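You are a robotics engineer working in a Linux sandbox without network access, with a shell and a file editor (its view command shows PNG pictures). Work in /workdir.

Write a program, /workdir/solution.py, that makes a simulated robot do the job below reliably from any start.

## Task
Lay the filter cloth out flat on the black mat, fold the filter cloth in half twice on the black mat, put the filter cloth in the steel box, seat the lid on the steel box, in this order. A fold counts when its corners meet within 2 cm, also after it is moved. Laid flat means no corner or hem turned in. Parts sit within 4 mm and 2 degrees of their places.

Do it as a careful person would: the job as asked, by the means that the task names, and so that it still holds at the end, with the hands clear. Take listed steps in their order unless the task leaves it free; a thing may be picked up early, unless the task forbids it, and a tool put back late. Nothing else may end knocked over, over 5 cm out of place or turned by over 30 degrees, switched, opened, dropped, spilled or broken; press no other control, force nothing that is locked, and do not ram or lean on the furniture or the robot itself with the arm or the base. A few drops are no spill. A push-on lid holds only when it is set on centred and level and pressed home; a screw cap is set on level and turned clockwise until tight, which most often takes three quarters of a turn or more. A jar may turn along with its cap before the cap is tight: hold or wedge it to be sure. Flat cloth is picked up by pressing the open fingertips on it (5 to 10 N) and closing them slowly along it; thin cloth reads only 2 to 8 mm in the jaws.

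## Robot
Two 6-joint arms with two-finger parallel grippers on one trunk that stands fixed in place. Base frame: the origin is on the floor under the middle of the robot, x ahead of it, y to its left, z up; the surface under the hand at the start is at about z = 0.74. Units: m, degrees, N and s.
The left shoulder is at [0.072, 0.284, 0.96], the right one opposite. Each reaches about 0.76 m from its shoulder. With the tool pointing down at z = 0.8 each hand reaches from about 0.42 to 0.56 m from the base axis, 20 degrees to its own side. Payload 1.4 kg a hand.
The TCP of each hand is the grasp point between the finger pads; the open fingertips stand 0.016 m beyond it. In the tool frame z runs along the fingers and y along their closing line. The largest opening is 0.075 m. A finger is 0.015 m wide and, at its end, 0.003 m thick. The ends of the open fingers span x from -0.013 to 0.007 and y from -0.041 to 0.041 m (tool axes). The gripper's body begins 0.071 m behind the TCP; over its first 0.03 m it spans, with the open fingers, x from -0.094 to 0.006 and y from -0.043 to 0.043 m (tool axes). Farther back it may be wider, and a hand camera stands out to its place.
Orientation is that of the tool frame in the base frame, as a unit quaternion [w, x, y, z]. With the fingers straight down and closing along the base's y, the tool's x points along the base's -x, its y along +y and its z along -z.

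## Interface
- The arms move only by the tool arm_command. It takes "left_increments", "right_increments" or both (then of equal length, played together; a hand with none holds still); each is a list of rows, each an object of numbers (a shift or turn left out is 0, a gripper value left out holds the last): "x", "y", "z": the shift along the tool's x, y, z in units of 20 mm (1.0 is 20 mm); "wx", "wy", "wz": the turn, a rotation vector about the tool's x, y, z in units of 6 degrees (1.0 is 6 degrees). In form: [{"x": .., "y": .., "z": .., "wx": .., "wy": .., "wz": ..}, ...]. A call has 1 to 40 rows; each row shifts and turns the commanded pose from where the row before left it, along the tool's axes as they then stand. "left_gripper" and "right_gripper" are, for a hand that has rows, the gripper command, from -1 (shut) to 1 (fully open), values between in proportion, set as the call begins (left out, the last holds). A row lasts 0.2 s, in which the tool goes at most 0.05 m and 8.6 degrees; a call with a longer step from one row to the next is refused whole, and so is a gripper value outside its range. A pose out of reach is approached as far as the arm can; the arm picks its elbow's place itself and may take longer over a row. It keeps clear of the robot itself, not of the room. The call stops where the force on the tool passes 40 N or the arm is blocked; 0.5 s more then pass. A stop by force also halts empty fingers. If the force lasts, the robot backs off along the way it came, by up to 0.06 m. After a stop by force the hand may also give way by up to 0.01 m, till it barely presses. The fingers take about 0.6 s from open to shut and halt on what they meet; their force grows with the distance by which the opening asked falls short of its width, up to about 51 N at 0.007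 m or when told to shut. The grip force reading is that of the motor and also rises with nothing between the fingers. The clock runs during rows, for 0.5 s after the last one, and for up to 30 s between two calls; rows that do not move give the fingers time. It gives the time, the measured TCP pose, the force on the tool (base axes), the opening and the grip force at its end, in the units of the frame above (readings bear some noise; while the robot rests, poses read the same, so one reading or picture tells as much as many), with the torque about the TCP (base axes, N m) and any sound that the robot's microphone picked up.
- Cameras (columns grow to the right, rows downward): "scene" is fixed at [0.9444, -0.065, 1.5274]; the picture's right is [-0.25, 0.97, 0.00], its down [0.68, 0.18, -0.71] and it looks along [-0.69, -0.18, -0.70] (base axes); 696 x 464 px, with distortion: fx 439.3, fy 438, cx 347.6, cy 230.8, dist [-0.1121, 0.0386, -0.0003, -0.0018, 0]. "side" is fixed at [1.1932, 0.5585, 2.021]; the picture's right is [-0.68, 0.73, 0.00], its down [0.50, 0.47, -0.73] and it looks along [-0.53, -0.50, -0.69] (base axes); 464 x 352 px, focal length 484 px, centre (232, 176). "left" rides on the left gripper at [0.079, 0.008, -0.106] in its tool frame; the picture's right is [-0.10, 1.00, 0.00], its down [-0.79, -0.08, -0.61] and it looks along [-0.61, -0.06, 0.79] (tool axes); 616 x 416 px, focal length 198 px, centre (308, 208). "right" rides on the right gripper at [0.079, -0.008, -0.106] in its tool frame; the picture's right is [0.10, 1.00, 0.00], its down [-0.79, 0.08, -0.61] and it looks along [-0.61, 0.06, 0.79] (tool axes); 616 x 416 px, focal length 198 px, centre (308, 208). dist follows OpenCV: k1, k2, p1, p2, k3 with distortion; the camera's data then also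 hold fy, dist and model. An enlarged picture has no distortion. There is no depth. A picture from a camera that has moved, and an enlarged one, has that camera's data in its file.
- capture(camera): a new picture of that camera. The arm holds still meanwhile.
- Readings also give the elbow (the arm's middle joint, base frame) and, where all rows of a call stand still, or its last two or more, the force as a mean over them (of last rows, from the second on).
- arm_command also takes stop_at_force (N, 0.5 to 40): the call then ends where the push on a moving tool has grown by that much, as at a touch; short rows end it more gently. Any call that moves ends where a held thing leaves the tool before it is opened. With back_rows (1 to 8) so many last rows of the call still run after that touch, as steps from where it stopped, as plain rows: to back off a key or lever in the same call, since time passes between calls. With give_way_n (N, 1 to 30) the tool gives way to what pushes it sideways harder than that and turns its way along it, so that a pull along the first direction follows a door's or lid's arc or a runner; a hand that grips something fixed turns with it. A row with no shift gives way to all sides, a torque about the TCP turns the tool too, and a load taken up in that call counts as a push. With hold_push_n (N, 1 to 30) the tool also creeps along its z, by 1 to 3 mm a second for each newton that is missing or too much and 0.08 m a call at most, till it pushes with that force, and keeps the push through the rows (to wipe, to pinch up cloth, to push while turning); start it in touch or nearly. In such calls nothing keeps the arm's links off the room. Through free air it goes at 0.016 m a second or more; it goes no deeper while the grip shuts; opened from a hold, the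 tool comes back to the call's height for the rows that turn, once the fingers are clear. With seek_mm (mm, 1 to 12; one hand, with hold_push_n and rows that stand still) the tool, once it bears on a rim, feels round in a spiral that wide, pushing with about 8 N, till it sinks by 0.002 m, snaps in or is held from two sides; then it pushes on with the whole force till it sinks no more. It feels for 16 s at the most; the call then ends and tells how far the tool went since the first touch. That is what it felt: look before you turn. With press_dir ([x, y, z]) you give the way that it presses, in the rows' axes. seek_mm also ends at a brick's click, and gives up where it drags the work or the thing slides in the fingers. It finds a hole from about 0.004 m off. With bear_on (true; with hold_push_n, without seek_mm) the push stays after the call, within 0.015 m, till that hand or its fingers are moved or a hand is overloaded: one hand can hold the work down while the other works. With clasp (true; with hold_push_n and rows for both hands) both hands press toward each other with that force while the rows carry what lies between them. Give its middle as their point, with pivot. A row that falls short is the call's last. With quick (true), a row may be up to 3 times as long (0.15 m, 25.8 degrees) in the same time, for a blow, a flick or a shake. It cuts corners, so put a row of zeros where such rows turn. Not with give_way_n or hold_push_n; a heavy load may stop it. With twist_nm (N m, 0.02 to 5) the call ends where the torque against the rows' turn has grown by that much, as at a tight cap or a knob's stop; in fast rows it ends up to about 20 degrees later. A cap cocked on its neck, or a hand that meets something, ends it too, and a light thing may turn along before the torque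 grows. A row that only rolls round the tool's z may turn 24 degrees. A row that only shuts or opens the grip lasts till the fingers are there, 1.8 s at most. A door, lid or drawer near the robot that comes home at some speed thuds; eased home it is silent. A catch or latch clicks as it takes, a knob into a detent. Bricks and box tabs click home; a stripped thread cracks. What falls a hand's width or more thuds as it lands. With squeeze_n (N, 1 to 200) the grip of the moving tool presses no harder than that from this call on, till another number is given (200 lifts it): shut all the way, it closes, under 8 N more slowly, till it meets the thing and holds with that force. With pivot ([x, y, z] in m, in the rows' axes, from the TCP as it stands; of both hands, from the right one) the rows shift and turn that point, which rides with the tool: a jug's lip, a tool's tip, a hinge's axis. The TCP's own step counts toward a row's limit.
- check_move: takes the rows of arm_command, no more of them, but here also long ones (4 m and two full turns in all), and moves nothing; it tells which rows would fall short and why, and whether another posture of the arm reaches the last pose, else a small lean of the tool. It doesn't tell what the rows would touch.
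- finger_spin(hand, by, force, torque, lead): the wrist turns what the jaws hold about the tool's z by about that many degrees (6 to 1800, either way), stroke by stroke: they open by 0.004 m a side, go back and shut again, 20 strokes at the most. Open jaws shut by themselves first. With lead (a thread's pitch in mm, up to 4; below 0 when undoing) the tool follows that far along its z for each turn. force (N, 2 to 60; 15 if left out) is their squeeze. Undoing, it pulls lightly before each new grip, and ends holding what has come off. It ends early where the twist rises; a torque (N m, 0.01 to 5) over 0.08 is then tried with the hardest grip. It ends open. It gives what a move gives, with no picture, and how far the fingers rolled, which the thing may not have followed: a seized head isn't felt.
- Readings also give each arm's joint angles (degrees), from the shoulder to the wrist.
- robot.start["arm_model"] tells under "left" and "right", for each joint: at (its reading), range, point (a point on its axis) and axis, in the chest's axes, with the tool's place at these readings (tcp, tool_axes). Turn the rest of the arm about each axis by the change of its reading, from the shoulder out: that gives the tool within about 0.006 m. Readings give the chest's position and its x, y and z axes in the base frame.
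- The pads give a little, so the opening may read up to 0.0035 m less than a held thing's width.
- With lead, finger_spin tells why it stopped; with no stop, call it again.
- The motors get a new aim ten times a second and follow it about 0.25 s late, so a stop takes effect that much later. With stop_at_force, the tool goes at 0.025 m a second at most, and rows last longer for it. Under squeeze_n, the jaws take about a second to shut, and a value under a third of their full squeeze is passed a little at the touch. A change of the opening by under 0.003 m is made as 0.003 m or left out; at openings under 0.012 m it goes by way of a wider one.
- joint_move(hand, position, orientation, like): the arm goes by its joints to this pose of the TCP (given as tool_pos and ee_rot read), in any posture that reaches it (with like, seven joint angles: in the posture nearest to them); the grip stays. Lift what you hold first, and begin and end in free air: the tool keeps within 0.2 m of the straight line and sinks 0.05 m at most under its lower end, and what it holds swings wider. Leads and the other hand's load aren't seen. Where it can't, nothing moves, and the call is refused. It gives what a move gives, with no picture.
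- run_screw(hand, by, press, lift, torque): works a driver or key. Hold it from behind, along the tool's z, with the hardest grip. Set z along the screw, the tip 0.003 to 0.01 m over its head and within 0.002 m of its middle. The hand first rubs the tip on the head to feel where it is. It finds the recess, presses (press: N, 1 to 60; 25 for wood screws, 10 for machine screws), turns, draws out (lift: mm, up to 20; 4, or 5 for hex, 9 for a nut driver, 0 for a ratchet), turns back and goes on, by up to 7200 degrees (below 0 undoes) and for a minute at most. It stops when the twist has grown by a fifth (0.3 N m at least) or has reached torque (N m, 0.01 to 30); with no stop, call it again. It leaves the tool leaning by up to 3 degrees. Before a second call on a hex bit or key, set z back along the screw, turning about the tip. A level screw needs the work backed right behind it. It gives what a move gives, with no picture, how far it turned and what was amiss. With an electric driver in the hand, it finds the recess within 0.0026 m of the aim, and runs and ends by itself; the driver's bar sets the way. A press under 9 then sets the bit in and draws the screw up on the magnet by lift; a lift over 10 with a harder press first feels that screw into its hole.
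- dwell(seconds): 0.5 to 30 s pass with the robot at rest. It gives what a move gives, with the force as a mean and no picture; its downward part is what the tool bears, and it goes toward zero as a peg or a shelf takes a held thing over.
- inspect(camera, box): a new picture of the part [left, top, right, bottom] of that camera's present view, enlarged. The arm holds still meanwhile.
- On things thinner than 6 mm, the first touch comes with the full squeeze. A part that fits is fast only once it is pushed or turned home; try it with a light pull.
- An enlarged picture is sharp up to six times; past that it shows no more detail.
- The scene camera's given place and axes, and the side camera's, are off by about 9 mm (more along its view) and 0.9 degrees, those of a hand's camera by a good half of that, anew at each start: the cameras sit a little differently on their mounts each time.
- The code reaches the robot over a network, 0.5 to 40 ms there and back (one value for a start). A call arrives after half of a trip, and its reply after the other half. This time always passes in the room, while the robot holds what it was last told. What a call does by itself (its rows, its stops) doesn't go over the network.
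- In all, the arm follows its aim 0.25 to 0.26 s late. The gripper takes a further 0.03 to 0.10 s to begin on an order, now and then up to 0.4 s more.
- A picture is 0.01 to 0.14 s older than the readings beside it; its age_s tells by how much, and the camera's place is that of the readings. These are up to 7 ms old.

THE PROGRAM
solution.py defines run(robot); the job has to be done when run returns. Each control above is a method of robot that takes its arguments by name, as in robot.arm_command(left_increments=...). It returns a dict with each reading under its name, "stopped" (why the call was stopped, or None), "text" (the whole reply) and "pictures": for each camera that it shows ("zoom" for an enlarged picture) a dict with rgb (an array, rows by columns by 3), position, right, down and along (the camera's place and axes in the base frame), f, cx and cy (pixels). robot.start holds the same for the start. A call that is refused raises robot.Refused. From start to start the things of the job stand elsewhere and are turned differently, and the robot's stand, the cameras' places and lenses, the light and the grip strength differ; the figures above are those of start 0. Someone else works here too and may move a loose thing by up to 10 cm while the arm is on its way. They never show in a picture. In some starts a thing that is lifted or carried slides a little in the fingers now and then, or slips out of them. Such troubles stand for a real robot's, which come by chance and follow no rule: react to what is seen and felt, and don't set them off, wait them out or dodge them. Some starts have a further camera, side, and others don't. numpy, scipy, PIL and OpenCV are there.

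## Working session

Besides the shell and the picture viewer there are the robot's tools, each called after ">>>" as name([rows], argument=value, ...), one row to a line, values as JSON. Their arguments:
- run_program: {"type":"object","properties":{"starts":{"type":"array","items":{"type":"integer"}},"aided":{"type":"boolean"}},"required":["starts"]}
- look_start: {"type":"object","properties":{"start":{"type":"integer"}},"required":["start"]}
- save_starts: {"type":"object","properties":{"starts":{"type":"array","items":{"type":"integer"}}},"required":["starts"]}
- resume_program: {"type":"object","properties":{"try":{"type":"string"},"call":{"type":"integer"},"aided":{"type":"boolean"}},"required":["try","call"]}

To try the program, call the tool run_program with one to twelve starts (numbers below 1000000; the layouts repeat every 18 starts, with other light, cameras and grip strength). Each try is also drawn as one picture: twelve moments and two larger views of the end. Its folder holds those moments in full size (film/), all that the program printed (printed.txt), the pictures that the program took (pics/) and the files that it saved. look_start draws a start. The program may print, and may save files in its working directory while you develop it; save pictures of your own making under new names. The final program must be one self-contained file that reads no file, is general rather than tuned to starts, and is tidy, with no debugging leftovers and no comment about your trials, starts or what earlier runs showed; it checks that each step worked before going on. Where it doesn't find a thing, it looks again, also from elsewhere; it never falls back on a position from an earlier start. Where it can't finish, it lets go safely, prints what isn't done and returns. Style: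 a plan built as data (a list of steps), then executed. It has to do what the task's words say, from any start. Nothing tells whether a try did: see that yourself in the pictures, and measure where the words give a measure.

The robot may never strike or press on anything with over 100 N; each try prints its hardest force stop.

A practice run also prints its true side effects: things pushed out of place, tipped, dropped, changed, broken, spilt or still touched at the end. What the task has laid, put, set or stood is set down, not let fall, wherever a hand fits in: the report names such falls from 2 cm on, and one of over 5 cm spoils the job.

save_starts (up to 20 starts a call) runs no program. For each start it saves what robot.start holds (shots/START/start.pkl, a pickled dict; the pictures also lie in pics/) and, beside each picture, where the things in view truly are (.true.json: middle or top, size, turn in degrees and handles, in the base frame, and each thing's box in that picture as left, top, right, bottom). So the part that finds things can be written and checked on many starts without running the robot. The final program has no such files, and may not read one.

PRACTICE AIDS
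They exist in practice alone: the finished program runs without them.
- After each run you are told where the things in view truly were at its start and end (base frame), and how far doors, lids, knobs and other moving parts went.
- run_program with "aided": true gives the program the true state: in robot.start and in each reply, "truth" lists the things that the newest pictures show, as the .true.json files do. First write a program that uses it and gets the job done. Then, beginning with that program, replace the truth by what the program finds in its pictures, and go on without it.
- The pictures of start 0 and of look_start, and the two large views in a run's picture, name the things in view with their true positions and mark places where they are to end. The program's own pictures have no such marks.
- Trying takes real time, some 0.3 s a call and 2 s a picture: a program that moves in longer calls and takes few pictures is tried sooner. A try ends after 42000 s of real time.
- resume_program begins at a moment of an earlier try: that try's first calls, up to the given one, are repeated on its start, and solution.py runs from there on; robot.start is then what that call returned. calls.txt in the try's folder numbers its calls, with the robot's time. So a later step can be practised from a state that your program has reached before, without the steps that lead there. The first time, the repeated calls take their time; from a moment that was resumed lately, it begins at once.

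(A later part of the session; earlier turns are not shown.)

```bash
cd /workdir && cat src/g_cloth_hands.py src/h_cloth_steps.py
```

```text
# ---------------------------------------------------------------- handling the cloth

CLOTH_SIDE = 0.318
LAYER = 0.002
SCOOP_OPENING = 0.04
SCOOP_MARGIN = 0.006
SCOOP_DEPTH = 0.016
HOVER = 0.09
HOLDING = 0.0011


def upright(hand, tip, facing=None, tilt=0.0):
    """Joint angles for this place with the fingers pointing down as nearly as they can, facing so or as now."""
    way = hand.outward(tip)
    roll = np.clip(hand.q[5] if facing is None else facing - way, JOINT_LOW[5], JOINT_HIGH[5])
    guess = np.r_[hand.joints(tip, grip_axes(way, tilt))[:5], roll]
    return hand.reach(tip, grip_axes(way + roll, tilt, way), guess, np.r_[left_of(direction(way)), 0])


def watch_pose(hand, xy):
    """A pose high by the shoulder from which the hand's camera sees this place clear of the fingers."""
    way, far = hand.outward(xy), norm(xy - hand.foot[:2])
    tilt = np.clip(np.arctan2(far - 0.13, 0.45) - rad(8), rad(12), rad(45))
    return upright(hand, at(hand.foot[:2] + 0.24 * direction(way), 0.33), way, tilt)


def look_round(rig, xy, margin):
    """Enlarged pictures of this place from all cameras, with both hands out of the way."""
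    rig.swing({hand: watch_pose(hand, xy) for hand in rig.hands})
    return (rig.fixed_views([at(xy)], margin)
            + [rig.zoom(rig.look(hand.name), [at(xy)], margin) for hand in rig.hands])


def tipped(toward, angle):
    """The turn that tips this level direction downward."""
    return turn(np.r_[left_of(toward), 0] * angle)


class Scoop:
    """A grasp in which one finger sweeps over the mat and turns a corner up against the other."""

    def __init__(self, hand, xy, bisector, layers, swing, side, least_tilt):
        self.hand, self.xy, self.bisector, self.layers = hand, xy, bisector, layers
        self.style = (swing, side, least_tilt)
        self.inward = direction(heading(bisector) + swing)
        self.facing = hand.outward(xy) + wrap(heading(self.inward) + side * np.pi / 2 - hand.outward(xy))
        self.middle = xy + self.inward * (SCOOP_OPENING / 2 - SCOOP_MARGIN) + 0.02 * (
            bisector - self.inward * np.cos(swing))
        lean = tipped(self.inward, -layers * LAYER / 2 / SCOOP_OPENING)
        for self.tilt in np.arange(least_tilt, rad(43), rad(2)):
            self.axes = lean @ grip_axes(self.facing, self.tilt)
            self.q = hand.joints(at(self.middle), self.axes)
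            self.possible = hand.can_take(self.q)
            if self.possible:
                break
        self.balls = hand.balls(self.q)
        self.cost = (self.tilt / rad(30)) ** 2 + (swing / rad(25)) ** 2

    def pose(self, height):
        tip = at(self.middle, height + 0.005 * np.sin(self.tilt) + self.layers * LAYER / 4)
        return self.hand.reach(tip, self.axes, self.q, self.axes[:, 1])

    def aimed(self, outline, within):
        """This scoop, put right by an outline seen from close by; None if its place is not in that."""
        if not len(outline.points):
            return None
        corners = [corner.xy for corner in outline.corners() if corner.inward @ self.bisector > 0.3]
        places = sorted(corners, key=lambda xy: norm(xy - self.xy)) + [outline.points[outline.nearest(self.xy)]]
        xy = next((xy for xy in places if norm(xy - self.xy) < within), None)
        return None if xy is None else Scoop(self.hand, xy, self.bisector, self.layers, *self.style)

    def hem(self, toward):
        """The heading of the corner's hem that runs more nearly that way."""
        angle = wrap(heading(toward) - heading(self.bisector))
        return heading(toward) - angle + np.copysign(np.pi / 4, angle)

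    def carrying(self, hem, yaw, over, bend):
        """Axes that keep a line of this heading level, with the cloth yawed, turned over about it and bent at the fingertips."""
        body = left_of(direction(hem)) * np.sign(left_of(direction(hem)) @ self.bisector)
        return about_z(yaw) @ tipped(body, over) @ tipped(self.inward, bend - np.pi / 2) @ self.axes


def scoop_options(hand, corner, layers=1, tilts=(0,), swings=(0, 15, -15, 30, -30)):
    """The scoops of this corner that the hand can make, the easiest first."""
    options = [Scoop(hand, corner.xy, corner.inward, layers, rad(swing), side, rad(tilt))
               for swing in swings for side in (1, -1) for tilt in tilts]
    return sorted((scoop for scoop in options if scoop.possible), key=lambda scoop: scoop.cost)


def take(rig, scoops, within=0.025, force=7.0):
    """Look closely, press the open fingers down and shut them slowly; the scoops as made, or None."""
    made = {scoop.hand: scoop for scoop in scoops}
    for _ in range(3):
        hands = [scoop.hand for scoop in scoops]
        if not rig.line({s.hand: [s.pose(HOVER)] for s in scoops}, speed=0.25,
                        openings=dict.fromkeys(hands, SCOOP_OPENING)):
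            return None
        scoops = [s.aimed(cloth_outline([rig.look(s.hand.name)]), within) for s in scoops]
        if None in scoops:
            note('aim failed')
            return None
        made.update(zip(hands, scoops))
        rig.line({s.hand: [s.pose(0.015)] for s in scoops}, rows=3)
        rig.line({s.hand: [s.pose(-0.003)] for s in scoops}, speed=0.04)
        rig.play({hand: [hand.goal] for hand in hands}, loads={hand: hand.bearing(-force * UP) for hand in hands})
        note(*[f'press {s.hand.name[0]} {(s.xy * 1e3).round()} in {np.degrees(heading(s.inward)):.0f} face {np.degrees(s.facing):.0f} tilt {np.degrees(s.tilt):.0f} z{(s.hand.tip[2] - MAT_Z) * 1e3:.0f} off {(s.hand.tip[:2] - s.middle) @ s.inward * 1e3:.0f},{(s.hand.tip[:2] - s.middle) @ left_of(s.inward) * 1e3:.0f} F{s.hand.force[2]:.0f} |' for s in scoops])
        rig.grip(dict.fromkeys(hands, 0.0), rows=5, squeeze_n=30)
        rig.line({s.hand: [s.pose(0.008)] for s in scoops}, speed=0.1)
        note('  widths', np.array([hand.width * 10 for hand in hands]))
        scoops = [scoop for scoop in scoops if scoop.hand.width < HOLDING + (scoop.layers - 1) * 0.6 * LAYER]
        if not scoops:
            return list(made.values())
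        rig.grip({scoop.hand: SCOOP_OPENING for scoop in scoops})
    return None


def let_go(rig, hands, opening=0.018):
    """Open the fingers a little and draw them back off the cloth."""
    rig.grip(dict.fromkeys(hands, opening), rows=2)
    routes = {}
    for hand in hands:
        tip, axes = hand.pose()
        back = hand.reach(tip - 0.028 * axes[:, 2], axes, hand.q)
        routes[hand] = [back, upright(hand, np.r_[hand.pose(back)[0][:2], max(MAT_Z + HOVER, tip[2] + 0.03)])]
    rig.line(routes, speed=0.12)


def put_down(rig):
    """Lower whatever the hands still hold to just over the mat, and let it go."""
    for hand in rig.hands:
        if hand.opening == 0 and hand.width > HOLDING and hand.tip[2] > MAT_Z + 0.04:
            side = 0.1 if hand is rig.left else -0.1
            place = np.clip(hand.tip[:2], [-0.15, min(side, 0.16 * np.sign(side))], [0.05, max(side, 0.16 * np.sign(side))])
            rig.line({hand: [upright(hand, at(place, 0.03))]}, speed=0.15)
        if hand.opening == 0:
            let_go(rig, [hand], 0.03)


# ---------------------------------------------------------------- spreading

class Site:
    """Where the cloth is to lie: its middle, and the way that leads from its near hem to its far one."""

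    def __init__(self, middle, ahead):
        self.middle, self.ahead, self.left = np.array(middle), direction(ahead), left_of(direction(ahead))

    def xy(self, ahead, left=0.0):
        return self.middle + ahead * self.ahead + left * self.left


def choose_site(rig):
    near = max(-0.2, rig.left.foot[0] / 2 + rig.right.foot[0] / 2 + 0.245)
    return Site((near + CLOTH_SIDE / 2, 0.032), 0.0)


def side_of(hand):
    return 1 if hand.name == 'left' else -1


class Hold:
    """A corner in the jaws, and how the hand must turn to lay the cloth ahead of it on the site."""

    def __init__(self, scoop, toward, site):
        self.scoop, self.hand, self.hem = scoop, scoop.hand, scoop.hem(toward)
        self.yaw = heading(toward) - self.hem + wrap(heading(-side_of(self.hand) * site.left) - heading(toward))
        self.flips = direction(heading(scoop.bisector) + self.yaw) @ site.ahead < 0

    def joints(self, tip, share, steep, bend, guess):
        """For the cloth turned so far to the site, falling away ahead so steeply and bent so at the fingertips."""
        over, bend = (np.pi - steep, -bend) if self.flips else (steep, bend)
        yaw = share * self.yaw
        return self.hand.reach(tip, self.scoop.carrying(self.hem, yaw, over, bend), guess,
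                               np.r_[direction(self.hem + yaw), 0])

    def strain(self, site):
        """How far the wrist would fall short of keeping the hem untwisted."""
        lying = self.scoop.facing + self.yaw - self.flips * side_of(self.hand) * np.pi / 2
        hanging = lying + side_of(self.hand) * np.pi / 4
        rolls = [facing - self.hand.outward(site.xy(ahead, side_of(self.hand) * 0.14))
                 for facing, ahead in ((hanging, 0.2), (lying, -0.15))]
        return sum((max(abs(roll) - rad(112), 0) / rad(60)) ** 2 for roll in rolls)


def best_pair(rig, site, corners, limit):
    """The cheapest scoops of two corners, by the left hand and the right, that keep the arms apart."""
    choices = [[(s.cost + min(Hold(s, other.xy - corner.xy, site).strain(site), 2.5), s)
                for s in scoop_options(hand, corner)]
               for hand, corner, other in zip(rig.hands, corners, corners[::-1])]
    pairs = sorted(((a + b, s, t) for a, s in choices[0] for b, t in choices[1]), key=lambda pair: pair[0])
    return next(((cost, [s, t]) for cost, s, t in pairs if cost < limit and gap_between(s.balls, t.balls) > 0.03),
                (np.inf, None))


def choose_hem(rig, site, outline, shunned):
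    """Scoops for the two pointed places of the outline that most likely span a whole hem."""
    def corner_cost(corner):
        return min(corner.doubt, 12) / 4 + 3 * sum(norm(corner.xy - xy) < 0.03 for xy in shunned)

    pairs = [(corner_cost(a) + corner_cost(b) + abs(norm(a.xy - b.xy) - CLOTH_SIDE + 0.01) / 0.04
              + min(outline.bulge(a.xy, b.xy) / 0.03, 2), a, b)
             for a, b in permutations(outline.corners(), 2)
             if norm(a.xy - b.xy) > 0.18 and unit(a.xy - b.xy) @ site.left > -0.35]
    best = (np.inf, None)
    for cost, *corners in sorted(pairs, key=lambda pair: pair[0]):
        extra, scoops = best_pair(rig, site, corners, 2 * (best[0] - cost)) if cost < best[0] else (0, None)
        if scoops:
            best = (cost + extra / 2, scoops)
    note('hem cost', float(best[0]))
    return best[1]


def choose_corner(rig, outline, shunned):
    """A scoop, by the left hand, of the place of the outline that is most likely a corner."""
    options = [(min(corner.doubt, 30) / 3 + scoop.cost + 5 * sum(norm(corner.xy - xy) < 0.03 for xy in shunned), scoop)
               for corner in outline.corners() for scoop in scoop_options(rig.left, corner)[:1]]
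    return [min(options, key=lambda option: option[0])[1]] if options else None


def trail_out(rig, site, scoop):
    """Hang the cloth by one corner and trail it over the mat, which brings its other corners out."""
    hand = scoop.hand
    facing, start, end = hand.outward(site.middle), site.xy(0.14, -0.17), site.xy(-0.12, 0.19)
    rise = [upright(hand, at((hand.tip[:2] + start) / 2, 0.28)), upright(hand, at(start, 0.46), facing)]
    fall = [upright(hand, at(start + share * (end - start), height), facing)
            for share, height in ((0.14, 0.39), (0.8, 0.09))]
    if rig.line({hand: rise}, speed=0.25) and rig.line({hand: fall + [upright(hand, at(end, 0.012), facing)]}, speed=0.18):
        let_go(rig, [hand], 0.03)


def hang_and_lay(rig, site, scoops):
    """Lift the cloth by two places, draw it taut, and lay it out by drawing it toward the robot."""
    left, right = rig.hands
    holds = [Hold(s, t.xy - s.xy, site) for s, t in (scoops, scoops[::-1])]
    middle, across = (left.tip + right.tip)[:2] / 2, (left.tip - right.tip)[:2]
    swing, span = wrap(heading(site.left) - heading(across)), norm(across)
    front = SCOOP_DEPTH * 0.7 - CLOTH_SIDE / 2
    top = site.xy(front + 0.35)

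    def lead(stops, **options):
        routes = {hand: [hand.q] for hand in rig.hands}
        for xy, width, height, share, steep, bend in stops:
            way = direction(heading(across) + share * swing)
            for hold in holds:
                tip = at(xy + side_of(hold.hand) * width / 2 * way, height)
                routes[hold.hand].append(hold.joints(tip, share, steep(hold), bend(hold), routes[hold.hand][-1]))
        return rig.line({hand: route[1:] for hand, route in routes.items()}, **options)

    def rising(share):
        return (lambda hold: np.pi / 2 * (2 - share if hold.flips else share),
                lambda hold: (1 - share) * np.pi / 2 * (-1 if hold.flips else 1) - share * rad(45))

    def fixed(steep, bend):
        return lambda hold: rad(steep), lambda hold: rad(bend)

    if not lead([(middle + share ** 2 * (top - middle), max(0.96 * span, share * 0.2), 0.02 + 0.33 * share ** 0.7, share,
                  *rising(share ** 0.6)) for share in (0.1, 0.25, 0.5, 0.75, 1)], speed=0.22):
        return
    for _ in range(8):
        span = norm(left.tip - right.tip)
        if not lead([(top, span + 0.03, 0.35, 1, *rising(1))], speed=0.05):
            return
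        if norm(left.tip - right.tip) < span + 0.018:
            break
    span = norm(left.tip - right.tip)
    note('taut', float(span), 'flips', [h.flips for h in holds], [round(np.degrees(h.yaw)) for h in holds])
    rig.fixed_views([at(top, 0.35), at(top)], 0.15)
    if lead([(site.xy(front + ahead), span + VARIANT['pull'], height, 1, *fixed(steep, bend)) for ahead, height, steep, bend in (
            (0.305, 0.3, 85, -35), (0.2, 0.19, 70, -5), (0.11, 0.09, 45, 20), (0.05, 0.035, 20, 40),
            (0, 0.011, 0, VARIANT['bend']))], speed=0.16):
        note('laid', left.tip, right.tip, [round(np.degrees(np.arccos(-h.pose()[1][2, 2]))) for h in rig.hands])
        rig.fixed_views([left.tip, right.tip], 0.05)
        let_go(rig, rig.hands)


def lies_flat(outline, site):
    """Whether the outline is the whole square, on the mat, with no corner or hem turned in."""
    quad = outline.quad(site.ahead)
    if quad is None:
        return False
    sides = [(a.xy, b.xy) for a, b in zip(quad, quad[1:] + quad[:1])]
    note('quad', 'sides', np.array([norm(a - b) for a, b in sides]), 'bulge', np.array([outline.bulge(a, b) for a, b in sides]), 'blunt', np.array([c.blunt for c in quad]), 'angle', [round(np.degrees(c.angle)) for c in quad])
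    return (outline.area > 0.96 * CLOTH_SIDE ** 2
            and all(c.blunt < 0.005 and (np.abs(c.xy) < MAT_HALF + 0.005).all() for c in quad)
            and all(norm(a - b) > CLOTH_SIDE - 0.018 and outline.bulge(a, b) < 0.012 for a, b in sides))


def see_cloth(rig, xy, margin):
    outline = cloth_outline(look_round(rig, np.array(xy), margin))
    stage(f'area {outline.area:.4f}')
    return outline


def spread_cloth(rig, site, rounds=5):
    outline, shunned = see_cloth(rig, (-0.06, 0.2), 0.25), []
    for _ in range(rounds):
        heap = outline.area < 0.035 and np.ptp(outline.points, axis=0).max() < 0.27 or outline.middle[1] > 0.2
        scoops = (not heap and choose_hem(rig, site, outline, shunned)) or choose_corner(rig, outline, shunned)
        made = scoops and take(rig, scoops, 0.035)
        shunned = [] if made else shunned + [scoop.xy for scoop in scoops or []]
        if made and len(made) == 2:
            hang_and_lay(rig, site, made)
        elif made:
            trail_out(rig, site, made[0])
        put_down(rig)
        outline = see_cloth(rig, (0.0, 0.04), 0.24)
        if lies_flat(outline, site):
            return outline
    raise Failed('the cloth does not lie flat')


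# ---------------------------------------------------------------- folding

FOLD_ARC = ((0.02, 0.07, 25, 80), (0.11, 0.21, 60, 55), (0.3, 0.37, 85, 25), (0.5, 0.44, 100, 0),
            (0.7, 0.39, 120, -15), (0.86, 0.24, 145, -30), (0.96, 0.07, 170, -45), (1, 0, 180, -50))


def fold_route(scoop, other, goal, lowest):
    """Joint angles that carry a scooped corner over onto the goal, and how badly the arm manages that."""
    hand, hem = scoop.hand, scoop.hem(other.xy - scoop.xy)
    along = direction(hem)
    start = scoop.xy + SCOOP_DEPTH * scoop.bisector
    end = goal + SCOOP_DEPTH * (2 * (scoop.bisector @ along) * along - scoop.bisector)
    route, strain = [scoop.q], 0.0
    for share, rise, over, bend in FOLD_ARC:
        tip = at(start + share * (end - start) - VARIANT['pull'] / 2 * along, lowest + rise * norm(end - start))
        axes = scoop.carrying(hem, 0, rad(over), rad(bend))
        route.append(hand.reach(tip, axes, route[-1], np.r_[along, 0]))
        place, actual = hand.pose(route[-1])
        strain = max(strain, norm(place - tip) / 0.002 + norm((axes.T - actual.T) @ np.r_[along, 0]) / 0.3)
    return route[1:], strain


def plan_fold(rig, corners, goals, layers):
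    """The scoops, by the left hand and the right, that best carry the corners onto the goals."""
    choices = []
    for hand, corner, other, goal in zip(rig.hands, corners, corners[::-1], goals):
        choices.append([])
        for scoop in scoop_options(hand, corner, layers, (0, 24)[:layers]):
            route, strain = fold_route(scoop, other, goal, (2 * layers + 3) * LAYER)
            choices[-1].append((scoop.cost + strain, scoop, [hand.balls(q) for q in [scoop.pose(HOVER), scoop.q] + route]))
    best = (np.inf, None)
    for a, s, left_balls in choices[0]:
        for b, t, right_balls in choices[1]:
            gap = min(gap_between(*pair) for pair in zip(left_balls, right_balls))
            if a + b + max(0.03 - gap, 0) / 0.005 < best[0]:
                best = (a + b + max(0.03 - gap, 0) / 0.005, [s, t])
    note('fold plan', float(best[0]))
    return best[1]


def fold(rig, corners, goals, layers):
    """Take two corners and lay them over onto the goals."""
    scoops = plan_fold(rig, corners, goals, layers)
    scoops = scoops and take(rig, scoops)
    if not scoops:
        raise Failed('the corners cannot be taken')
    routes = {s.hand: fold_route(s, t, goal, (2 * layers + 3) * LAYER)[0]
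              for s, t, goal in zip(scoops, scoops[::-1], goals)}
    if rig.line({h: r[:4] for h, r in routes.items()}, speed=0.12):
        note('mid', *[hand.tip for hand in routes]); rig.fixed_views([hand.tip for hand in routes], 0.1)
    if rig.line({h: r[4:] for h, r in routes.items()}, speed=0.12):
        note('folded', *[hand.tip for hand in routes], 'for', *[h.pose(r[-1])[0] for h, r in routes.items()], 'goals', *goals, [round(np.degrees(np.arccos(-h.pose()[1][2, 2]))) for h in rig.hands])
        rig.fixed_views([hand.tip for hand in routes], 0.08)
        let_go(rig, rig.hands)
    put_down(rig)


def fold_far_to_near(rig, site, outline):
    near_left, far_left, far_right, near_right = outline.quad(site.ahead)
    fold(rig, (far_left, far_right), (near_left.xy, near_right.xy), 1)
    return see_cloth(rig, site.xy(-0.07), 0.18)


def fold_left_to_right(rig, site, outline):
    near_left, far_left, far_right, near_right = outline.quad(site.ahead)
    fold(rig, (far_left, near_left), (far_right.xy, near_right.xy), 2)
    return see_cloth(rig, site.xy(-0.07, -0.07), 0.13)
```

```bash
cd /workdir && cat src/i_box.py dev/harness.py dev/xl.py dev/x7.py dev/x8.py dev/build.py dev/load.py dev/fake.py dev/sh2.py dev/an20.py dev/an24.py
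```

```text
# ---------------------------------------------------------------- into the box

BOX_HALF = 0.1015
BOX_RIM = 0.048


class Square:
    """A level square: its middle and the heading of one side."""

    def __init__(self, middle, yaw):
        self.middle, self.yaw = np.array(middle[:2]), wrap(yaw, np.pi / 2)

    def local(self, points):
        return (np.asarray(points)[..., :2] - self.middle) @ about_z(self.yaw)[:2, :2]

    def corners(self, half):
        return self.middle + half * np.array([[1, 1], [-1, 1], [-1, -1], [1, -1]]) @ about_z(-self.yaw)[:2, :2]


def wall_gap(box, balls):
    aside = np.abs(box.local(balls)).max(1) - BOX_HALF
    return (np.hypot(aside, np.maximum(balls[:, 2] - MAT_Z - BOX_RIM, 0)) - balls[:, 3]).min()


def box_route(scoop, packet, box, yaw, flipped):
    """Joint angles that hang the folded cloth up and trail it into the box, and how badly the arm manages that."""
    hand, body, swing = scoop.hand, scoop.bisector, about_z(yaw)[:2, :2]
    held = scoop.xy + SCOOP_DEPTH * body - packet.middle
    length = ((packet.corners(CLOTH_SIDE / 4) - packet.middle - held) @ body).max()
    end = box.middle + swing @ (held - 2 * flipped * (held @ body) * body)
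    onward = swing @ body * (1 - 2 * flipped)
    touch = length - VARIANT['short']
    lifting = [(packet.middle + held + share * length * body, rise, 0, over, bend) for share, rise, over, bend in (
        (0.15, 0.4 * length, 35, 45), (0.5, 0.85 * length, 70, 15), (0.6, length + 0.085, 90, 0))]
    laying = [(end + share * touch * onward, rise, yaw, 180 - over if flipped else over, -bend if flipped else bend)
              for share, rise, over, bend in ((1, length + 0.085, 90, 0), (1, length + 0.004, 90, 0),
                                              (0.66, 0.72 * length, 70, 15), (0.3, 0.37 * length, 45, 35),
                                              (0, VARIANT['drop'], 5, VARIANT['last']))]
    between = ((lifting[-1][0] + laying[0][0]) / 2, length + 0.085, yaw / 2, 90, 0)
    route, strain, level = [scoop.q], 0.0, heading(body) + np.pi / 2
    for xy, rise, turned, over, bend in lifting + [between] + laying:
        axes = scoop.carrying(level, turned, rad(over), rad(bend))
        route.append(hand.reach(at(xy, rise), axes, route[-1]))
        place, actual = hand.pose(route[-1])
        strain = max(strain, norm(place - at(xy, rise)) / 0.002 + norm(turn_vector(axes.T @ actual)) / rad(12)
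                     + max(0.005 - wall_gap(box, hand.balls(route[-1])), 0) / 0.004)
    return route[1:], strain


def plan_boxing(hand, grip, packet, box):
    """The scoop, the turn and the side up with which the hand best brings the folded cloth into the box."""
    plans = []
    for scoop in scoop_options(hand, grip, 4, (0, 20), (0,)):
        for quarter in (-1, 0, 1, 2, -2):
            yaw = wrap(box.yaw - packet.yaw, np.pi / 2) + quarter * np.pi / 2
            if abs(scoop.facing + yaw - hand.outward(box.middle)) < rad(110):
                plans += [(scoop.cost / 2 + abs(quarter) / 4 + box_route(scoop, packet, box, yaw, flipped)[1], scoop, yaw, flipped)
                          for flipped in (False, True)]
    note('box plan', [(round(float(p[0]), 1), round(np.degrees(p[1].facing)), round(np.degrees(p[2])), p[3]) for p in sorted(plans, key=lambda p: p[0])[:3]])
    return min(plans, key=lambda plan: plan[0])[1:]


def box_cloth(rig, site, outline, box):
    centre, _, angle = cv2.minAreaRect(np.float32(outline.points))
    packet = Square(centre, rad(angle))
    grip = outline.quad(site.ahead)[3]
    if VARIANT['grip'] != 'corner':
        grip.inward = direction(packet.yaw + np.pi / 2)
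        grip.xy = outline.points[outline.nearest(packet.middle - 0.08 * grip.inward + VARIANT['along'] * direction(packet.yaw))]
    else:
        grip.inward = direction(packet.yaw + np.pi / 4)
    scoop, yaw, flipped = plan_boxing(rig.right, grip, packet, box)
    made = take(rig, [scoop], 0.02)
    if not made:
        raise Failed('the folded cloth cannot be taken')
    route = box_route(made[0], packet, box, yaw, flipped)[0]
    if rig.line({rig.right: route[:5]}, speed=0.15):
        rig.fixed_views([rig.right.tip, at(box.middle)], 0.12); stage('hanging')
    if rig.line({rig.right: route[5:]}, speed=0.1):
        rig.fixed_views([at(box.middle)], 0.13); stage('laid in')
        let_go(rig, [rig.right], 0.022)
    see_cloth(rig, box.middle, 0.13)


# ================= dev harness
import pickle, time, base64, zlib
np.set_printoptions(precision=3, suppress=True, linewidth=200)
def pack(sv):
    d = dict(sv.__dict__); d['fixed'] = {k: {**v, 'rgb': v['rgb'].shape} for k, v in d['fixed'].items()}
    return pickle.dumps(d)
def unpack(b):
    sv = Survey.__new__(Survey); sv.__dict__.update(pickle.loads(b))
    sv.fixed = {k: {**v, 'rgb': np.zeros(v['rgb'], np.uint8)} for k, v in sv.fixed.items()}
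    return sv
class Spy:
    def __init__(s, robot, n=0):
        s.robot, s.start, s.Refused, s.n, s.log, s.rig, s.extra, s.truth, s.t = robot, robot.start, robot.Refused, n, [], None, None, robot.start.get('truth'), 0
        s.states = {}
    def __getattr__(s, name):
        f = getattr(s.robot, name)
        def g(**k):
            if s.rig is not None:
                s.states[s.n] = dict(survey=pack(s.rig.survey), hands=[dict(aim=s.aims[i], goal=h.goal, load=s.loads[i], opening=h.opening) for i, h in enumerate(s.rig.hands)])
            r = f(**k); s.n += 1; s.t = r.get('time_s', s.t)
            if s.rig is not None: s.aims = [h.aim.copy() for h in s.rig.hands]; s.loads = [h.load.copy() for h in s.rig.hands]
            if r.get('truth'): s.truth = r['truth']
            s.log.append(dict(n=s.n, name=name, args=k, reply=dict(r), x=None if s.rig is None else s.rig.survey.x.copy(), aims=getattr(s, 'aims', None)))
            if name == 'arm_command':
                odd = [l for l in r['text'].split('\n') if not l.startswith(('left_', 'right_', 'chest', 'time_s', 'truth', 'stops so far')) and 'joints allow' not in l]
                if odd: note('!!', ' '.join(odd)[:130])
            return r
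        return g
    def attach(s, rig):
        s.rig = rig; s.aims = [h.aim.copy() for h in rig.hands]; s.loads = [h.load.copy() for h in rig.hands]
    def thing(s, name):
        return next((t for t in s.truth if t['name'] == name), None)
    def save(s):
        if s.rig is not None:
            s.states[s.n] = dict(survey=pack(s.rig.survey), hands=[dict(aim=h.aim, goal=h.goal, load=h.load, opening=h.opening) for h in s.rig.hands])
        for e in s.log:
            for p in e['reply'].get('pictures', {}).values():
                if not isinstance(p['rgb'], bytes): p['rgb'] = cv2.imencode('.jpg', p['rgb'][:, :, ::-1], [cv2.IMWRITE_JPEG_QUALITY, 97, cv2.IMWRITE_JPEG_SAMPLING_FACTOR, cv2.IMWRITE_JPEG_SAMPLING_FACTOR_444])[1].tobytes()
        pickle.dump(dict(log=s.log, states=s.states, start=s.start, extra=dict(mat=s.mat, more=s.extra)), open('log.pkl', 'wb'))
def dev_rig(robot):
    if RESUME is None:
        spy = Spy(robot); survey = start_survey(spy); rig = Rig(spy, survey); spy.attach(rig)
        spy.mat = spy.thing('black mat') if spy.truth else None
        return spy, rig, False
    n, st, start = pickle.loads(zlib.decompress(base64.b64decode(RESUME)))
    spy = Spy(robot, n); survey = unpack(st['survey'])
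    spy.start = {**start, **{k: v for k, v in robot.start.items()}}; spy.mat = start.get('mat')
    rig = Rig(spy, survey)
    for h, d in zip(rig.hands, st['hands']): h.__dict__.update(d)
    spy.attach(rig)
    return spy, rig, True
def to_mat(spy, p):
    m = spy.mat; p = np.array(p, float)
    return (p - [m['top'][0], m['top'][1], 0]) @ about_z(rad(m['yaw'] + 90))
SPY = []
def note(*a):
    with open('notes.txt', 'a') as f: print(f'[{SPY[0].n} {SPY[0].t:.0f}s]' if SPY else '', *[(x * 1e3).round().astype(int).tolist() if isinstance(x, np.ndarray) else f'{x:.3f}' if isinstance(x, float) else x for x in a], file=f)
def say(spy, *a): note(*a)
def stage(tag):
    spy = SPY[0]; T = next((t for e in spy.log[::-1][:8] for t in e['reply'].get('truth') or [] if t['name'] == 'filter cloth'), None)
    note('==', tag, *([] if T is None else ['open', T['lies_open'], 'top', T['top_z'], to_mat(spy, T['own_corners']) - [0, 0, MAT_Z]]))
def run(robot):
    spy, rig, resumed = dev_rig(robot); SPY[:] = [spy]
    try: experiment(spy, rig, resumed)
    except Exception:
        import traceback; print(traceback.format_exc()[-100:]); note(traceback.format_exc())
    spy.save()
def snap(rig,h,box=(238,140,378,234)): return rig.robot.inspect(camera=h.name,box=list(box))
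def truth_corners(rig):
    spy=rig.robot
    for cam in('scene','side','right','left'):
        spy.inspect(camera=cam,box=[0,0,60,40]) if False else spy.capture(camera=cam)
        if spy.thing('filter cloth'): break
    return to_mat(spy,spy.thing('filter cloth')['own_corners'])
def by_site(C,site):
    ways=[a*site.ahead+b*site.left for a,b in((-1,1),(1,1),(1,-1),(-1,-1))]
    return [max(C,key=lambda c:c[:2]@w) for w in ways]
def flipped(A0,h,inward,al,be):
    f=unit(inward-(inward@h)*h)
    return turn(np.cross(UP,np.r_[f,0])*al)@turn(np.cross(UP,np.r_[inward,0])*(be-np.pi/2))@A0
LIDS=np.array([[0.263, -0.644], [0.659, -0.388], [0.683, -0.403], [0.705, -0.352], [0.706, -0.343], [0.647, -0.348], [0.618, -0.231], [0.623, -0.29], [0.678, -0.251], [0.73, -0.211], [0.639, -0.254], [0.581, -0.254], [0.667, -0.355], [0.643, -0.302], [0.608, -0.395], [0.644, -0.39], [0.686, -0.363], [0.642, -0.254]])
def layout(spy):
    t=spy.thing('steel lid'); return int(norm(LIDS-t['centre'][:2],axis=1).argmin())
def true_square(spy,name):
    t=spy.thing(name); return Square(to_mat(spy,t['centre']),rad(t['yaw']-spy.mat['yaw']))
VARIANT=dict(pull=.008,bend=50,short=0,drop=.018,last=75,grip='side',along=0)
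def experiment(spy,rig,resumed):
    n=layout(spy); box=true_square(spy,'steel box')
    VARIANT.update([dict(grip='corner',short=.025,drop=.022),dict(along=0),dict(along=-.04)][[1,2,4,5,7,8,9,10,12,13,14,15,16,17].index(n)%3]); note(n,VARIANT)
    learn_arms(rig); site=choose_site(rig)
    o=spread_cloth(rig,site,4); o=fold_far_to_near(rig,site,o); o=fold_left_to_right(rig,site,o); box_cloth(rig,site,o,box)
def resync(rig,h,q):
    tcp,A=chain(q); 
def jm(rig,h,q):
    tcp,A=chain(q)[3:]; x,y,z,w=Rotation.from_matrix(A).as_quat()
    d=np.degrees(q*JOINT_SIGNS[h.name])+[0,0,0,0,90,0]
    r=rig.robot.joint_move(hand=h.name,position=(rig.survey.foot[h.name]+tcp).tolist(),orientation=[w,x,y,z],like=np.insert(d,2,0).tolist())
    for k in rig.hands: k.read(r)
    h.aim=q.copy(); rig.robot.aims=[k.aim.copy() for k in rig.hands]
    note('jm',np.degrees(h.aim-h.q).round(1).tolist(),[l for l in r['text'].split('\n') if not l.startswith(('left_','right_','chest','truth'))])
def D(rig,tag): note(tag,*[np.degrees(h.aim-h.q).round(1).tolist() for h in rig.hands])
def lidtruth(rig,tag):
    spy=rig.robot; t=next((t for e in spy.log[::-1][:6] for t in e['reply'].get('truth') or [] if t['name']=='steel lid'),None); b=next((t for e in spy.log[::-1][:30] for t in e['reply'].get('truth') or [] if t['name']=='steel box'),None)
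    note(tag,'lid',to_mat(spy,t['centre']),t['yaw'],'tilt',t['tilt'],t['foot_top_z'],'box',to_mat(spy,b['centre']),b['yaw'],'tip',rig.right.tip,rig.right.force.round().tolist(),rig.right.width)
    return Square(to_mat(spy,t['centre']),rad(t['yaw']-spy.mat['yaw'])),Square(to_mat(spy,b['centre']),rad(b['yaw']-spy.mat['yaw']))
def experiment(spy,rig,resumed):
    n=layout(spy); rng=np.random.default_rng(n); L,R=rig.hands
    learn_arms(rig); site=choose_site(rig)
    rig.swing({h:upright(h,at(h.foot[:2]+.36*direction(-side_of(h)*.2),.12),-side_of(h)*.2) for h in rig.hands}); D(rig,'before')
    jm(rig,L,L.aim.copy()); jm(rig,R,R.q.copy()); rig.grip({L:OPEN,R:OPEN}); D(rig,'after')
    out=[]
    for k in range(160):
        h=rig.hands[k%2]; y=rng.uniform(-.22,.22); x=h.foot[0]+rng.uniform(.2,.3); z=rng.choice([.005,.005,.03,.08,.14])
        way=h.outward((x,y)); facing=way+rng.uniform(-1.9,1.9); A=grip_axes(facing,rad(rng.uniform(0,50)),rng.uniform(-1.6,1.6))
        Q=[h.joints(at((x+d,y),z),A) for d in np.linspace(.1,-.08,37)]
        if joint_room(Q[0])<0: continue
        rows=[row_between(a,b) for a,b in zip([h.aim]+Q,Q)]
        try: r=spy.robot.check_move(**{h.name+'_increments':rows})
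        except spy.Refused as e: out.append((h.name,Q,str(e))); continue
        out.append((h.name,Q,r['text']))
    spy.extra=out
    rig.swing({L:watch_pose(L,np.array([0,-.1])),R:watch_pose(R,np.array([.05,-.32]))}); D(rig,'watch')
    rig.look('right'); rig.fixed_views([at((.05,-.3))],.3); lid,box=lidtruth(rig,'start')
    rig.fixed_views([at(lid.middle)],.15); rig.fixed_views([at(box.middle,.03)],.13); v=rig.look('right'); rig.zoom(v,[at(lid.middle)],.15); rig.zoom(v,[at(box.middle,.03)],.13)
    way=R.outward(lid.middle); yaw=wrap(box.yaw-lid.yaw,np.pi/2)
    for tilt in rad(np.arange(0,55,2.)):
        A=grip_axes(way,tilt); tip=at(lid.middle,.026)+.012*A[:,2]
        if R.can_take(R.joints(tip+.02*UP,A)): break
    note('tilt',np.degrees(tilt),'yaw',np.degrees(yaw))
    rig.line({R:[R.reach(tip-.06*A[:,2]+.02*UP,A)]},openings={R:.06}); v=rig.look('right'); rig.zoom(v,[at(lid.middle,.02)],.04)
    rig.line({R:[R.reach(tip,A)]},speed=.08); rig.settle([R],.0015); rig.fixed_views([at(lid.middle,.02)],.04); lidtruth(rig,'at knob')
    rig.grip({R:0},rows=5,squeeze_n=200); rig.look('right'); lidtruth(rig,'gripped')
    off=R.tip-at(lid.middle); A=R.pose()[1]
    def pose(xy,z,turned): return R.reach(at(xy,z)+about_z(turned)@off,about_z(turned)@A,R.q)
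    rig.line({R:[pose(lid.middle-.02*direction(way),.03,0),pose(lid.middle-.05*direction(way),.085,0)]},speed=.1); rig.look('right'); rig.fixed_views([R.tip],.13); lidtruth(rig,'lifted')
    aim=box.middle.copy(); rig.line({R:[pose((aim+lid.middle)/2,.085,yaw/2),pose(aim,.07,yaw)]},speed=.12); rig.look('right'); rig.fixed_views([at(box.middle,.05)],.13); now,box=lidtruth(rig,'over')
    err=np.array([(0,0),(.002,0),(0,.004),(.006,0),(.003,.003),(0,-.006)][n%6]); note('meant error',err)
    aim+=box.middle+err-now.middle; yaw+=wrap(box.yaw-now.yaw,np.pi/2)
    rig.line({R:[pose(aim,.062,yaw)]},rows=3); rig.settle([R],.001); rig.look('right'); lidtruth(rig,'near')
    rig.line({R:[pose(aim,.038,yaw)]},speed=.03); rig.look('right'); lidtruth(rig,'down')
    rig.grip({R:.06},rows=4); rig.look('right'); lidtruth(rig,'open')
    t,A=R.pose(); rig.line({R:[R.reach(t-.03*A[:,2]+.03*UP,A,R.q)]},speed=.1); rig.look('right')
    rig.swing({R:watch_pose(R,box.middle)}); rig.fixed_views([at(box.middle,.05)],.13); v=rig.look('right'); rig.zoom(v,[at(box.middle,.05)],.13); lidtruth(rig,'end')
# build.py exp.py [run_dir call]  -> dev solution ; build.py final -> final solution
import sys,glob,pickle,base64,zlib
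src=''.join(open(f).read() for f in sorted(glob.glob('/workdir/src/[a-y]_*.py')))
if sys.argv[1]=='final':
    out=''.join(l for l in (src+open('/workdir/src/z_run.py').read()).splitlines(True) if not l.lstrip().startswith(('note(','stage(')))
else:
    res=None
    if len(sys.argv)>2:
        D=pickle.load(open(f'/workdir/runs/{sys.argv[2]}/log.pkl','rb'));n=int(sys.argv[3])
        st={k:v for k,v in D['start'].items() if k not in('pictures','text')}
        for e in D['log']:
            if e['n']<=n: st.update({k:v for k,v in e['reply'].items() if k not in('pictures','text')})
        if 'mat' not in st: st['mat']=next((t for t in D['start'].get('truth',[]) if t['name']=='black mat'),None)
        res=base64.b64encode(zlib.compress(pickle.dumps((n,D['states'][n],st)))).decode()
    out=src+open('/workdir/dev/harness.py').read()+f'RESUME={res!r}\n'+open('/workdir/dev/xl.py').read()+open(sys.argv[1]).read()
compile(out,'s','exec');open('/workdir/solution.py','w').write(out)
import sys,pickle,json,time,glob
for f in sorted(glob.glob('/workdir/src/[a-y]_*.py')): exec(compile(open(f).read(),f,'exec'))
np.set_printoptions(precision=3,suppress=True,linewidth=200)
class Log:
    """views of a logged run"""
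    def __init__(s,name):
        s.D=pickle.load(open(f'/workdir/runs/{name}/log.pkl','rb')); s.log=s.D['log']; s.by={e['n']:e for e in s.log}
    def survey(s,n):
        k=min(k for k in s.D['states'] if k>=n); sv=Survey.__new__(Survey); sv.__dict__.update(pickle.loads(s.D['states'][k]['survey'])); sv.fixed={k:{**v,'rgb':np.zeros(v['rgb'],np.uint8)} for k,v in getattr(sv,'fixed',{}).items()}; return sv
    def pics(s): return [(e['n'],e['name'],e['args']['camera']) for e in s.log if e['name'] in('capture','inspect')]
    def view(s,n,register=True):
        e=s.by[n]; cam=e['args']['camera']; p=dict(next(iter(e['reply']['pictures'].values())))
        p['rgb']=cv2.imdecode(np.frombuffer(p['rgb'],np.uint8),1)[:,:,::-1]
        sv=s.survey(n); v=sv.view(cam,p)
        if cam in HANDS and register:
            if e['name']=='capture': v.registered=sv.register(v)
            else:
                m=max(k for k,nm,c in s.pics() if k<n and nm=='capture' and c==cam); w=s.view(m); v.place,v.axes=w.place,w.axes
        v.hidden=s.rig(n,sv).hidden(v)
        return v
    def rig(s,n,sv=None):
        st=dict(s.D['start'])
        for e in s.log:
            if e['n']<=n: st.update({k:v for k,v in e['reply'].items() if k.startswith(('left_','right_'))})
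        r=type('R',(),dict(start=st)); return Rig(r,sv or s.survey(n))
    def looks(s):
        'groups of pictures taken without a move between'
        out=[];cur=[]
        for e in s.log:
            if e['name'] in('capture','inspect'): cur.append(e['n'])
            elif cur: out.append(cur);cur=[]
        return out+([cur] if cur else [])
    def corners(s,ns):
        T=next((t for t in map(s.truth,ns) if t),None); return None if T is None else s.to_mat(T['own_corners'])
    def truth(s,n,name='filter cloth'):
        T=s.by[n]['reply'].get('truth') or []; return next((t for t in T if t['name']==name),None)
    def to_mat(s,p):
        m=s.D['extra']['mat'] if s.D.get('extra') else next(t for t in s.D['start']['truth'] if t['name']=='black mat')
        return (np.array(p,float)-[m['top'][0],m['top'][1],0])@about_z(rad(m['yaw']+90))
def sheet(ims,cols,out='/workdir/dev/t.png',w=None):
    if w: ims=[cv2.resize(i,(w,int(round(w*i.shape[0]/i.shape[1]))),interpolation=cv2.INTER_AREA) for i in ims]
    H=max(i.shape[0] for i in ims); W=max(i.shape[1] for i in ims)
    ims=[np.pad(i,((0,H-i.shape[0]),(0,W-i.shape[1]),(0,0))) for i in ims]
    while len(ims)%cols: ims.append(np.zeros_like(ims[0]))
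    cv2.imwrite(out,np.vstack([np.hstack(ims[k:k+cols]) for k in range(0,len(ims),cols)])[:,:,::-1])
def top(v,o=None,C=None,low=(-.26,-.24),high=(.24,.46),cs=True):
    g=TABLE_GRID; im=np.ascontiguousarray(g.draw(v,v.rgb,MAT_Z+.001).astype(np.uint8))
    P=lambda p:tuple(int(round(k)) for k in g.cell(p)[::-1])
    if o is not None and len(o.points):
        cv2.polylines(im,[np.int32(np.round(g.cell(o.points)[:,::-1]))],True,(0,255,0),1)
        for c in (o.corners() if cs else []):
            cv2.line(im,P(c.xy),P(c.xy+.02*c.inward),(0,255,255),1); cv2.putText(im,f'{c.doubt:.0f}',P(c.xy-.015*c.inward),0,.45,(255,255,0) if c.doubt<4 else (0,200,255))
    if C is not None:
        for i,p in enumerate(C): cv2.circle(im,P(p),4,(255,0,0),1)
    a,b=g.cell(low).astype(int),g.cell(high).astype(int)
    return np.ascontiguousarray(im[a[0]:b[0],a[1]:b[1]])
# offline dry run of solution.py: a perfect robot with the start's pictures
exec(open('/workdir/solution.py').read())
import sys
class Fake:
    Refused=Exception
    def __init__(s,n): s.start=pickle.load(open(f'/workdir/shots/{n}/start.pkl','rb')); import json; s.start['truth']=json.load(open(f'/workdir/shots/{n}/pics/000_scene.true.json'))['things']
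r=Fake(int(sys.argv[1])); spy,rig,_=dev_rig(r)
L,R=rig.hands
for h in rig.hands:
    for xy in((0,.02),(-.08,.28)):
        p=watch_pose(h,np.array(xy)); print(h.name,p[0],np.degrees(h.joints(*p)))
    for f in (45,-135,0,135):
        for xy,hh in(((.2,.1),.35),((-.16,.1),0.01)):
            p=carry_pose(h,xy,hh,rad(f)); q=h.joints(*p); h.q=q; print(f,np.degrees(q),round(np.degrees(facing_of(h))),round(rig.plate_gap(h.balls(q)[-10:]),3))
# sh2.py cols w run:n ... raw pictures from several runs
exec(open('/workdir/dev/load.py').read())
cols,w=int(sys.argv[1]),int(sys.argv[2]); ims=[]; L={}
for a in sys.argv[3:]:
    run,ns=a.split(':'); G=L.setdefault(run,Log(run))
    for n in map(int,ns.split(',')):
        p=next(iter(G.by[n]['reply']['pictures'].values())); im=cv2.imdecode(np.frombuffer(p['rgb'],np.uint8),1)[:,:,::-1].copy()
        im=cv2.resize(im,(w,int(w*im.shape[0]/im.shape[1])),interpolation=cv2.INTER_AREA)
        cv2.putText(im,f"{run[4:]} {n} {G.by[n]['args']['camera']}",(4,16),0,.55,(0,255,255),2); ims.append(im)
sheet(ims,cols)
# an20.py camidx cols width run... : one camera of every look_round
exec(open('/workdir/dev/load.py').read())
k,cols,w=map(int,sys.argv[1:4]); ims=[]
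for run in sys.argv[4:]:
    G=Log(run); L=[ns for ns in G.looks() if len(ns)>=5][2:]
    for ns in L[:cols]:
        v=G.view(ns[k]); im=top(v,None,G.corners(ns),low=(-.25,-.2),high=(.22,.27)); cv2.putText(im,f'{run[4:]} {ns[k]}',(4,16),0,.6,(0,255,255),2); ims.append(im)
    while len(ims)%cols: ims.append(np.zeros_like(ims[0]))
sheet(ims,cols,w=w)
# an24.py run... : hanging, laid and after pictures of each two-hand lay (camera index arg1)
exec(open('/workdir/dev/load.py').read())
k=int(sys.argv[1]); ims=[]
for a in sys.argv[2:]:
    run,j=a.split(':'); G=Log(run); txt=open(f'/workdir/runs/{run}/notes.txt').read()
    n1=int(re.findall(r'\[(\d+) \d+s\] taut',txt)[int(j)]); n2=int(re.findall(r'\[(\d+) \d+s\] laid',txt)[int(j)]); n3=next(ns for ns in G.looks() if len(ns)>=5 and ns[0]>n2+2)[0]
    row=[]
    for n in(n1+1+k,n2+1+k,n3+k):
        v=G.view(n); im=v.rgb
        if n==n3+k:
            px=v.project(np.array([at((x,y),z) for x in(-.24,-.06) for y in(-.16,.24) for z in (0,.04)])); lo=np.maximum(px.min(0),0).astype(int); hi=px.max(0).astype(int); im=im[lo[1]:hi[1],lo[0]:hi[0]]
        s=min(600/im.shape[1],400/im.shape[0]); im=cv2.resize(im,None,fx=s,fy=s,interpolation=cv2.INTER_CUBIC); cv2.putText(im,f'{run[4:]} {n}',(4,16),0,.6,(0,255,255),2); ims.append(im)
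sheet(ims,3)
```

View /workdir/start0/pics/000_scene.png

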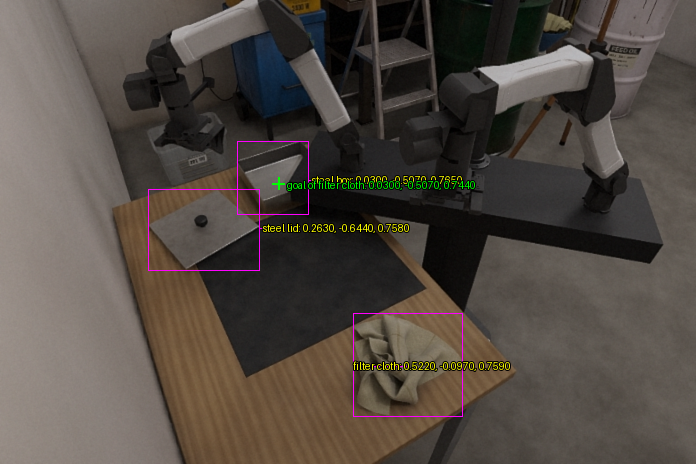

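```bash
cd /workdir && python3 dev/an20.py 0 4 330 010_start14 010_start1 010_start5 010_start7 && cat runs/010_start14/notes.txt | cut -c1-260
```

```text
[0 0s] 14 {'pull': 0.008, 'bend': 50, 'short': 0, 'drop': 0.018, 'last': 75, 'grip': 'side', 'along': 0}
[19 17s] == area 0.0325 open 0.290 top 0.789 [[-82, 459, 1], [-53, 309, 17], [-72, 262, -1], [-227, 368, -1]]
[24 26s] press l [-72. 263.] in 148 face -122 tilt 0 z-4 off 7,2 F13 |
[26 30s]   widths [21]
[37 48s] == area 0.0425 open 0.430 top 0.776 [[219, -64, 1], [139, 55, 10], [-105, 243, 14], [17, -48, 1]]
[37 48s] quad sides [25, 426, 203, 296] bulge [2, 40, 47, 27] blunt [2, 4, 1, 5] angle [106, 104, 87, 84]
[37 48s] hem cost 5.266
[43 58s] press l [-102.  249.] in -45 face 45 tilt 0 z-4 off -6,-2 F12 | press r [ 19. -59.] in 89 face -1 tilt 0 z-0 off -0,0 F14 |
[45 63s]   widths [18, 24]
[48 71s] taut 0.302 flips [np.False_, np.False_] [0, -44]
[51 77s] laid [-116, 182, 755] [-109, -117, 760] [41, 42]
[55 80s] !! left hand out of reach, approached as far as the arm can: row 1 (row 1: the arm would meet the robot's body; short by 0.015 m and 
[62 84s] == area 0.0993 open 0.950 top 0.758 [[161, -155, 1], [182, 166, 3], [-134, 199, 1], [-113, -121, 1]]
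[62 84s] quad sides [316, 322, 291, 316] bulge [7, 2, 11, 11] blunt [1, 2, 2, 0] angle [91, 91, 88, 118]
[62 84s] hem cost 0.902
[68 94s] press l [182. 165.] in -140 face -50 tilt 24 z-3 off -8,4 F11 | press r [ 161. -154.] in 131 face 41 tilt 10 z-0 off 1,2 F11 |
[70 98s]   widths [18, 18]
[73 104s] taut 0.301 flips [np.True_, np.True_] [5, 4]
[76 110s] laid [-107, 178, 743] [-116, -116, 750] [45, 36]
[87 119s] == area 0.1042 open 0.990 top 0.756 [[-128, -130, 11], [-114, 186, 2], [211, 174, 2], [185, -145, 14]]
[87 119s] quad sides [322, 311, 314, 317] bulge [2, 3, 11, 5] blunt [2, 1, 2, 5] angle [94, 90, 108, 99]
[87 119s] fold plan 3.180
[93 136s] press l [211. 173.] in -138 face -48 tilt 30 z-2 off -10,3 F12 | press r [ 190. -134.] in 158 face 68 tilt 24 z2 off -3,0 F12 |
[95 140s]   widths [18, 18]
[96 146s] mid [57, 170, 876] [29, -122, 882]
[99 150s] folded [-94, 169, 746] [-125, -118, 748] for [-99, 181, 752] [-117, -119, 752] goals [-110, 189] [-127, -128] [48, 41]
[110 159s] == area 0.0504 open 0.490 top 0.759 [[-133, -131, 2], [-110, 187, 3], [-116, 183, 6], [-144, -137, 1]]
[110 159s] fold plan 7.649
[111 174s] !! right hand out of reach, approached as far as the arm can: row 6 (row 6: the arm would meet the other arm; short by 0.012 m and 0.
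[111 174s] Traceback (most recent call last):
  File "solution.py", line 1457, in run
    try: experiment(spy, rig, resumed)
         ~~~~~~~~~~^^^^^^^^^^^^^^^^^^^
  File "solution.py", line 1485, in experiment
    o=spread_cloth(rig,site,4); o=fold_far_to_near(rig,site,o); o=fold_left_to_right(rig,site,o); box_cloth(rig,site,o,box)
                                                                  ~~~~~~~~~~~~~~~~~~^^^^^^^^^^^^
  File "solution.py", line 1306, in fold_left_to_right
    fold(rig, (far_left, near_left), (far_right.xy, near_right.xy), 2)
    ~~~~^^^^^^^^^^^^^^^^^^^^^^^^^^^^^^^^^^^^^^^^^^^^^^^^^^^^^^^^^^^^^^
  File "solution.py", line 1286, in fold
    raise Failed('the corners cannot be taken')
<run_path>.Failed: the corners cannot be taken
```

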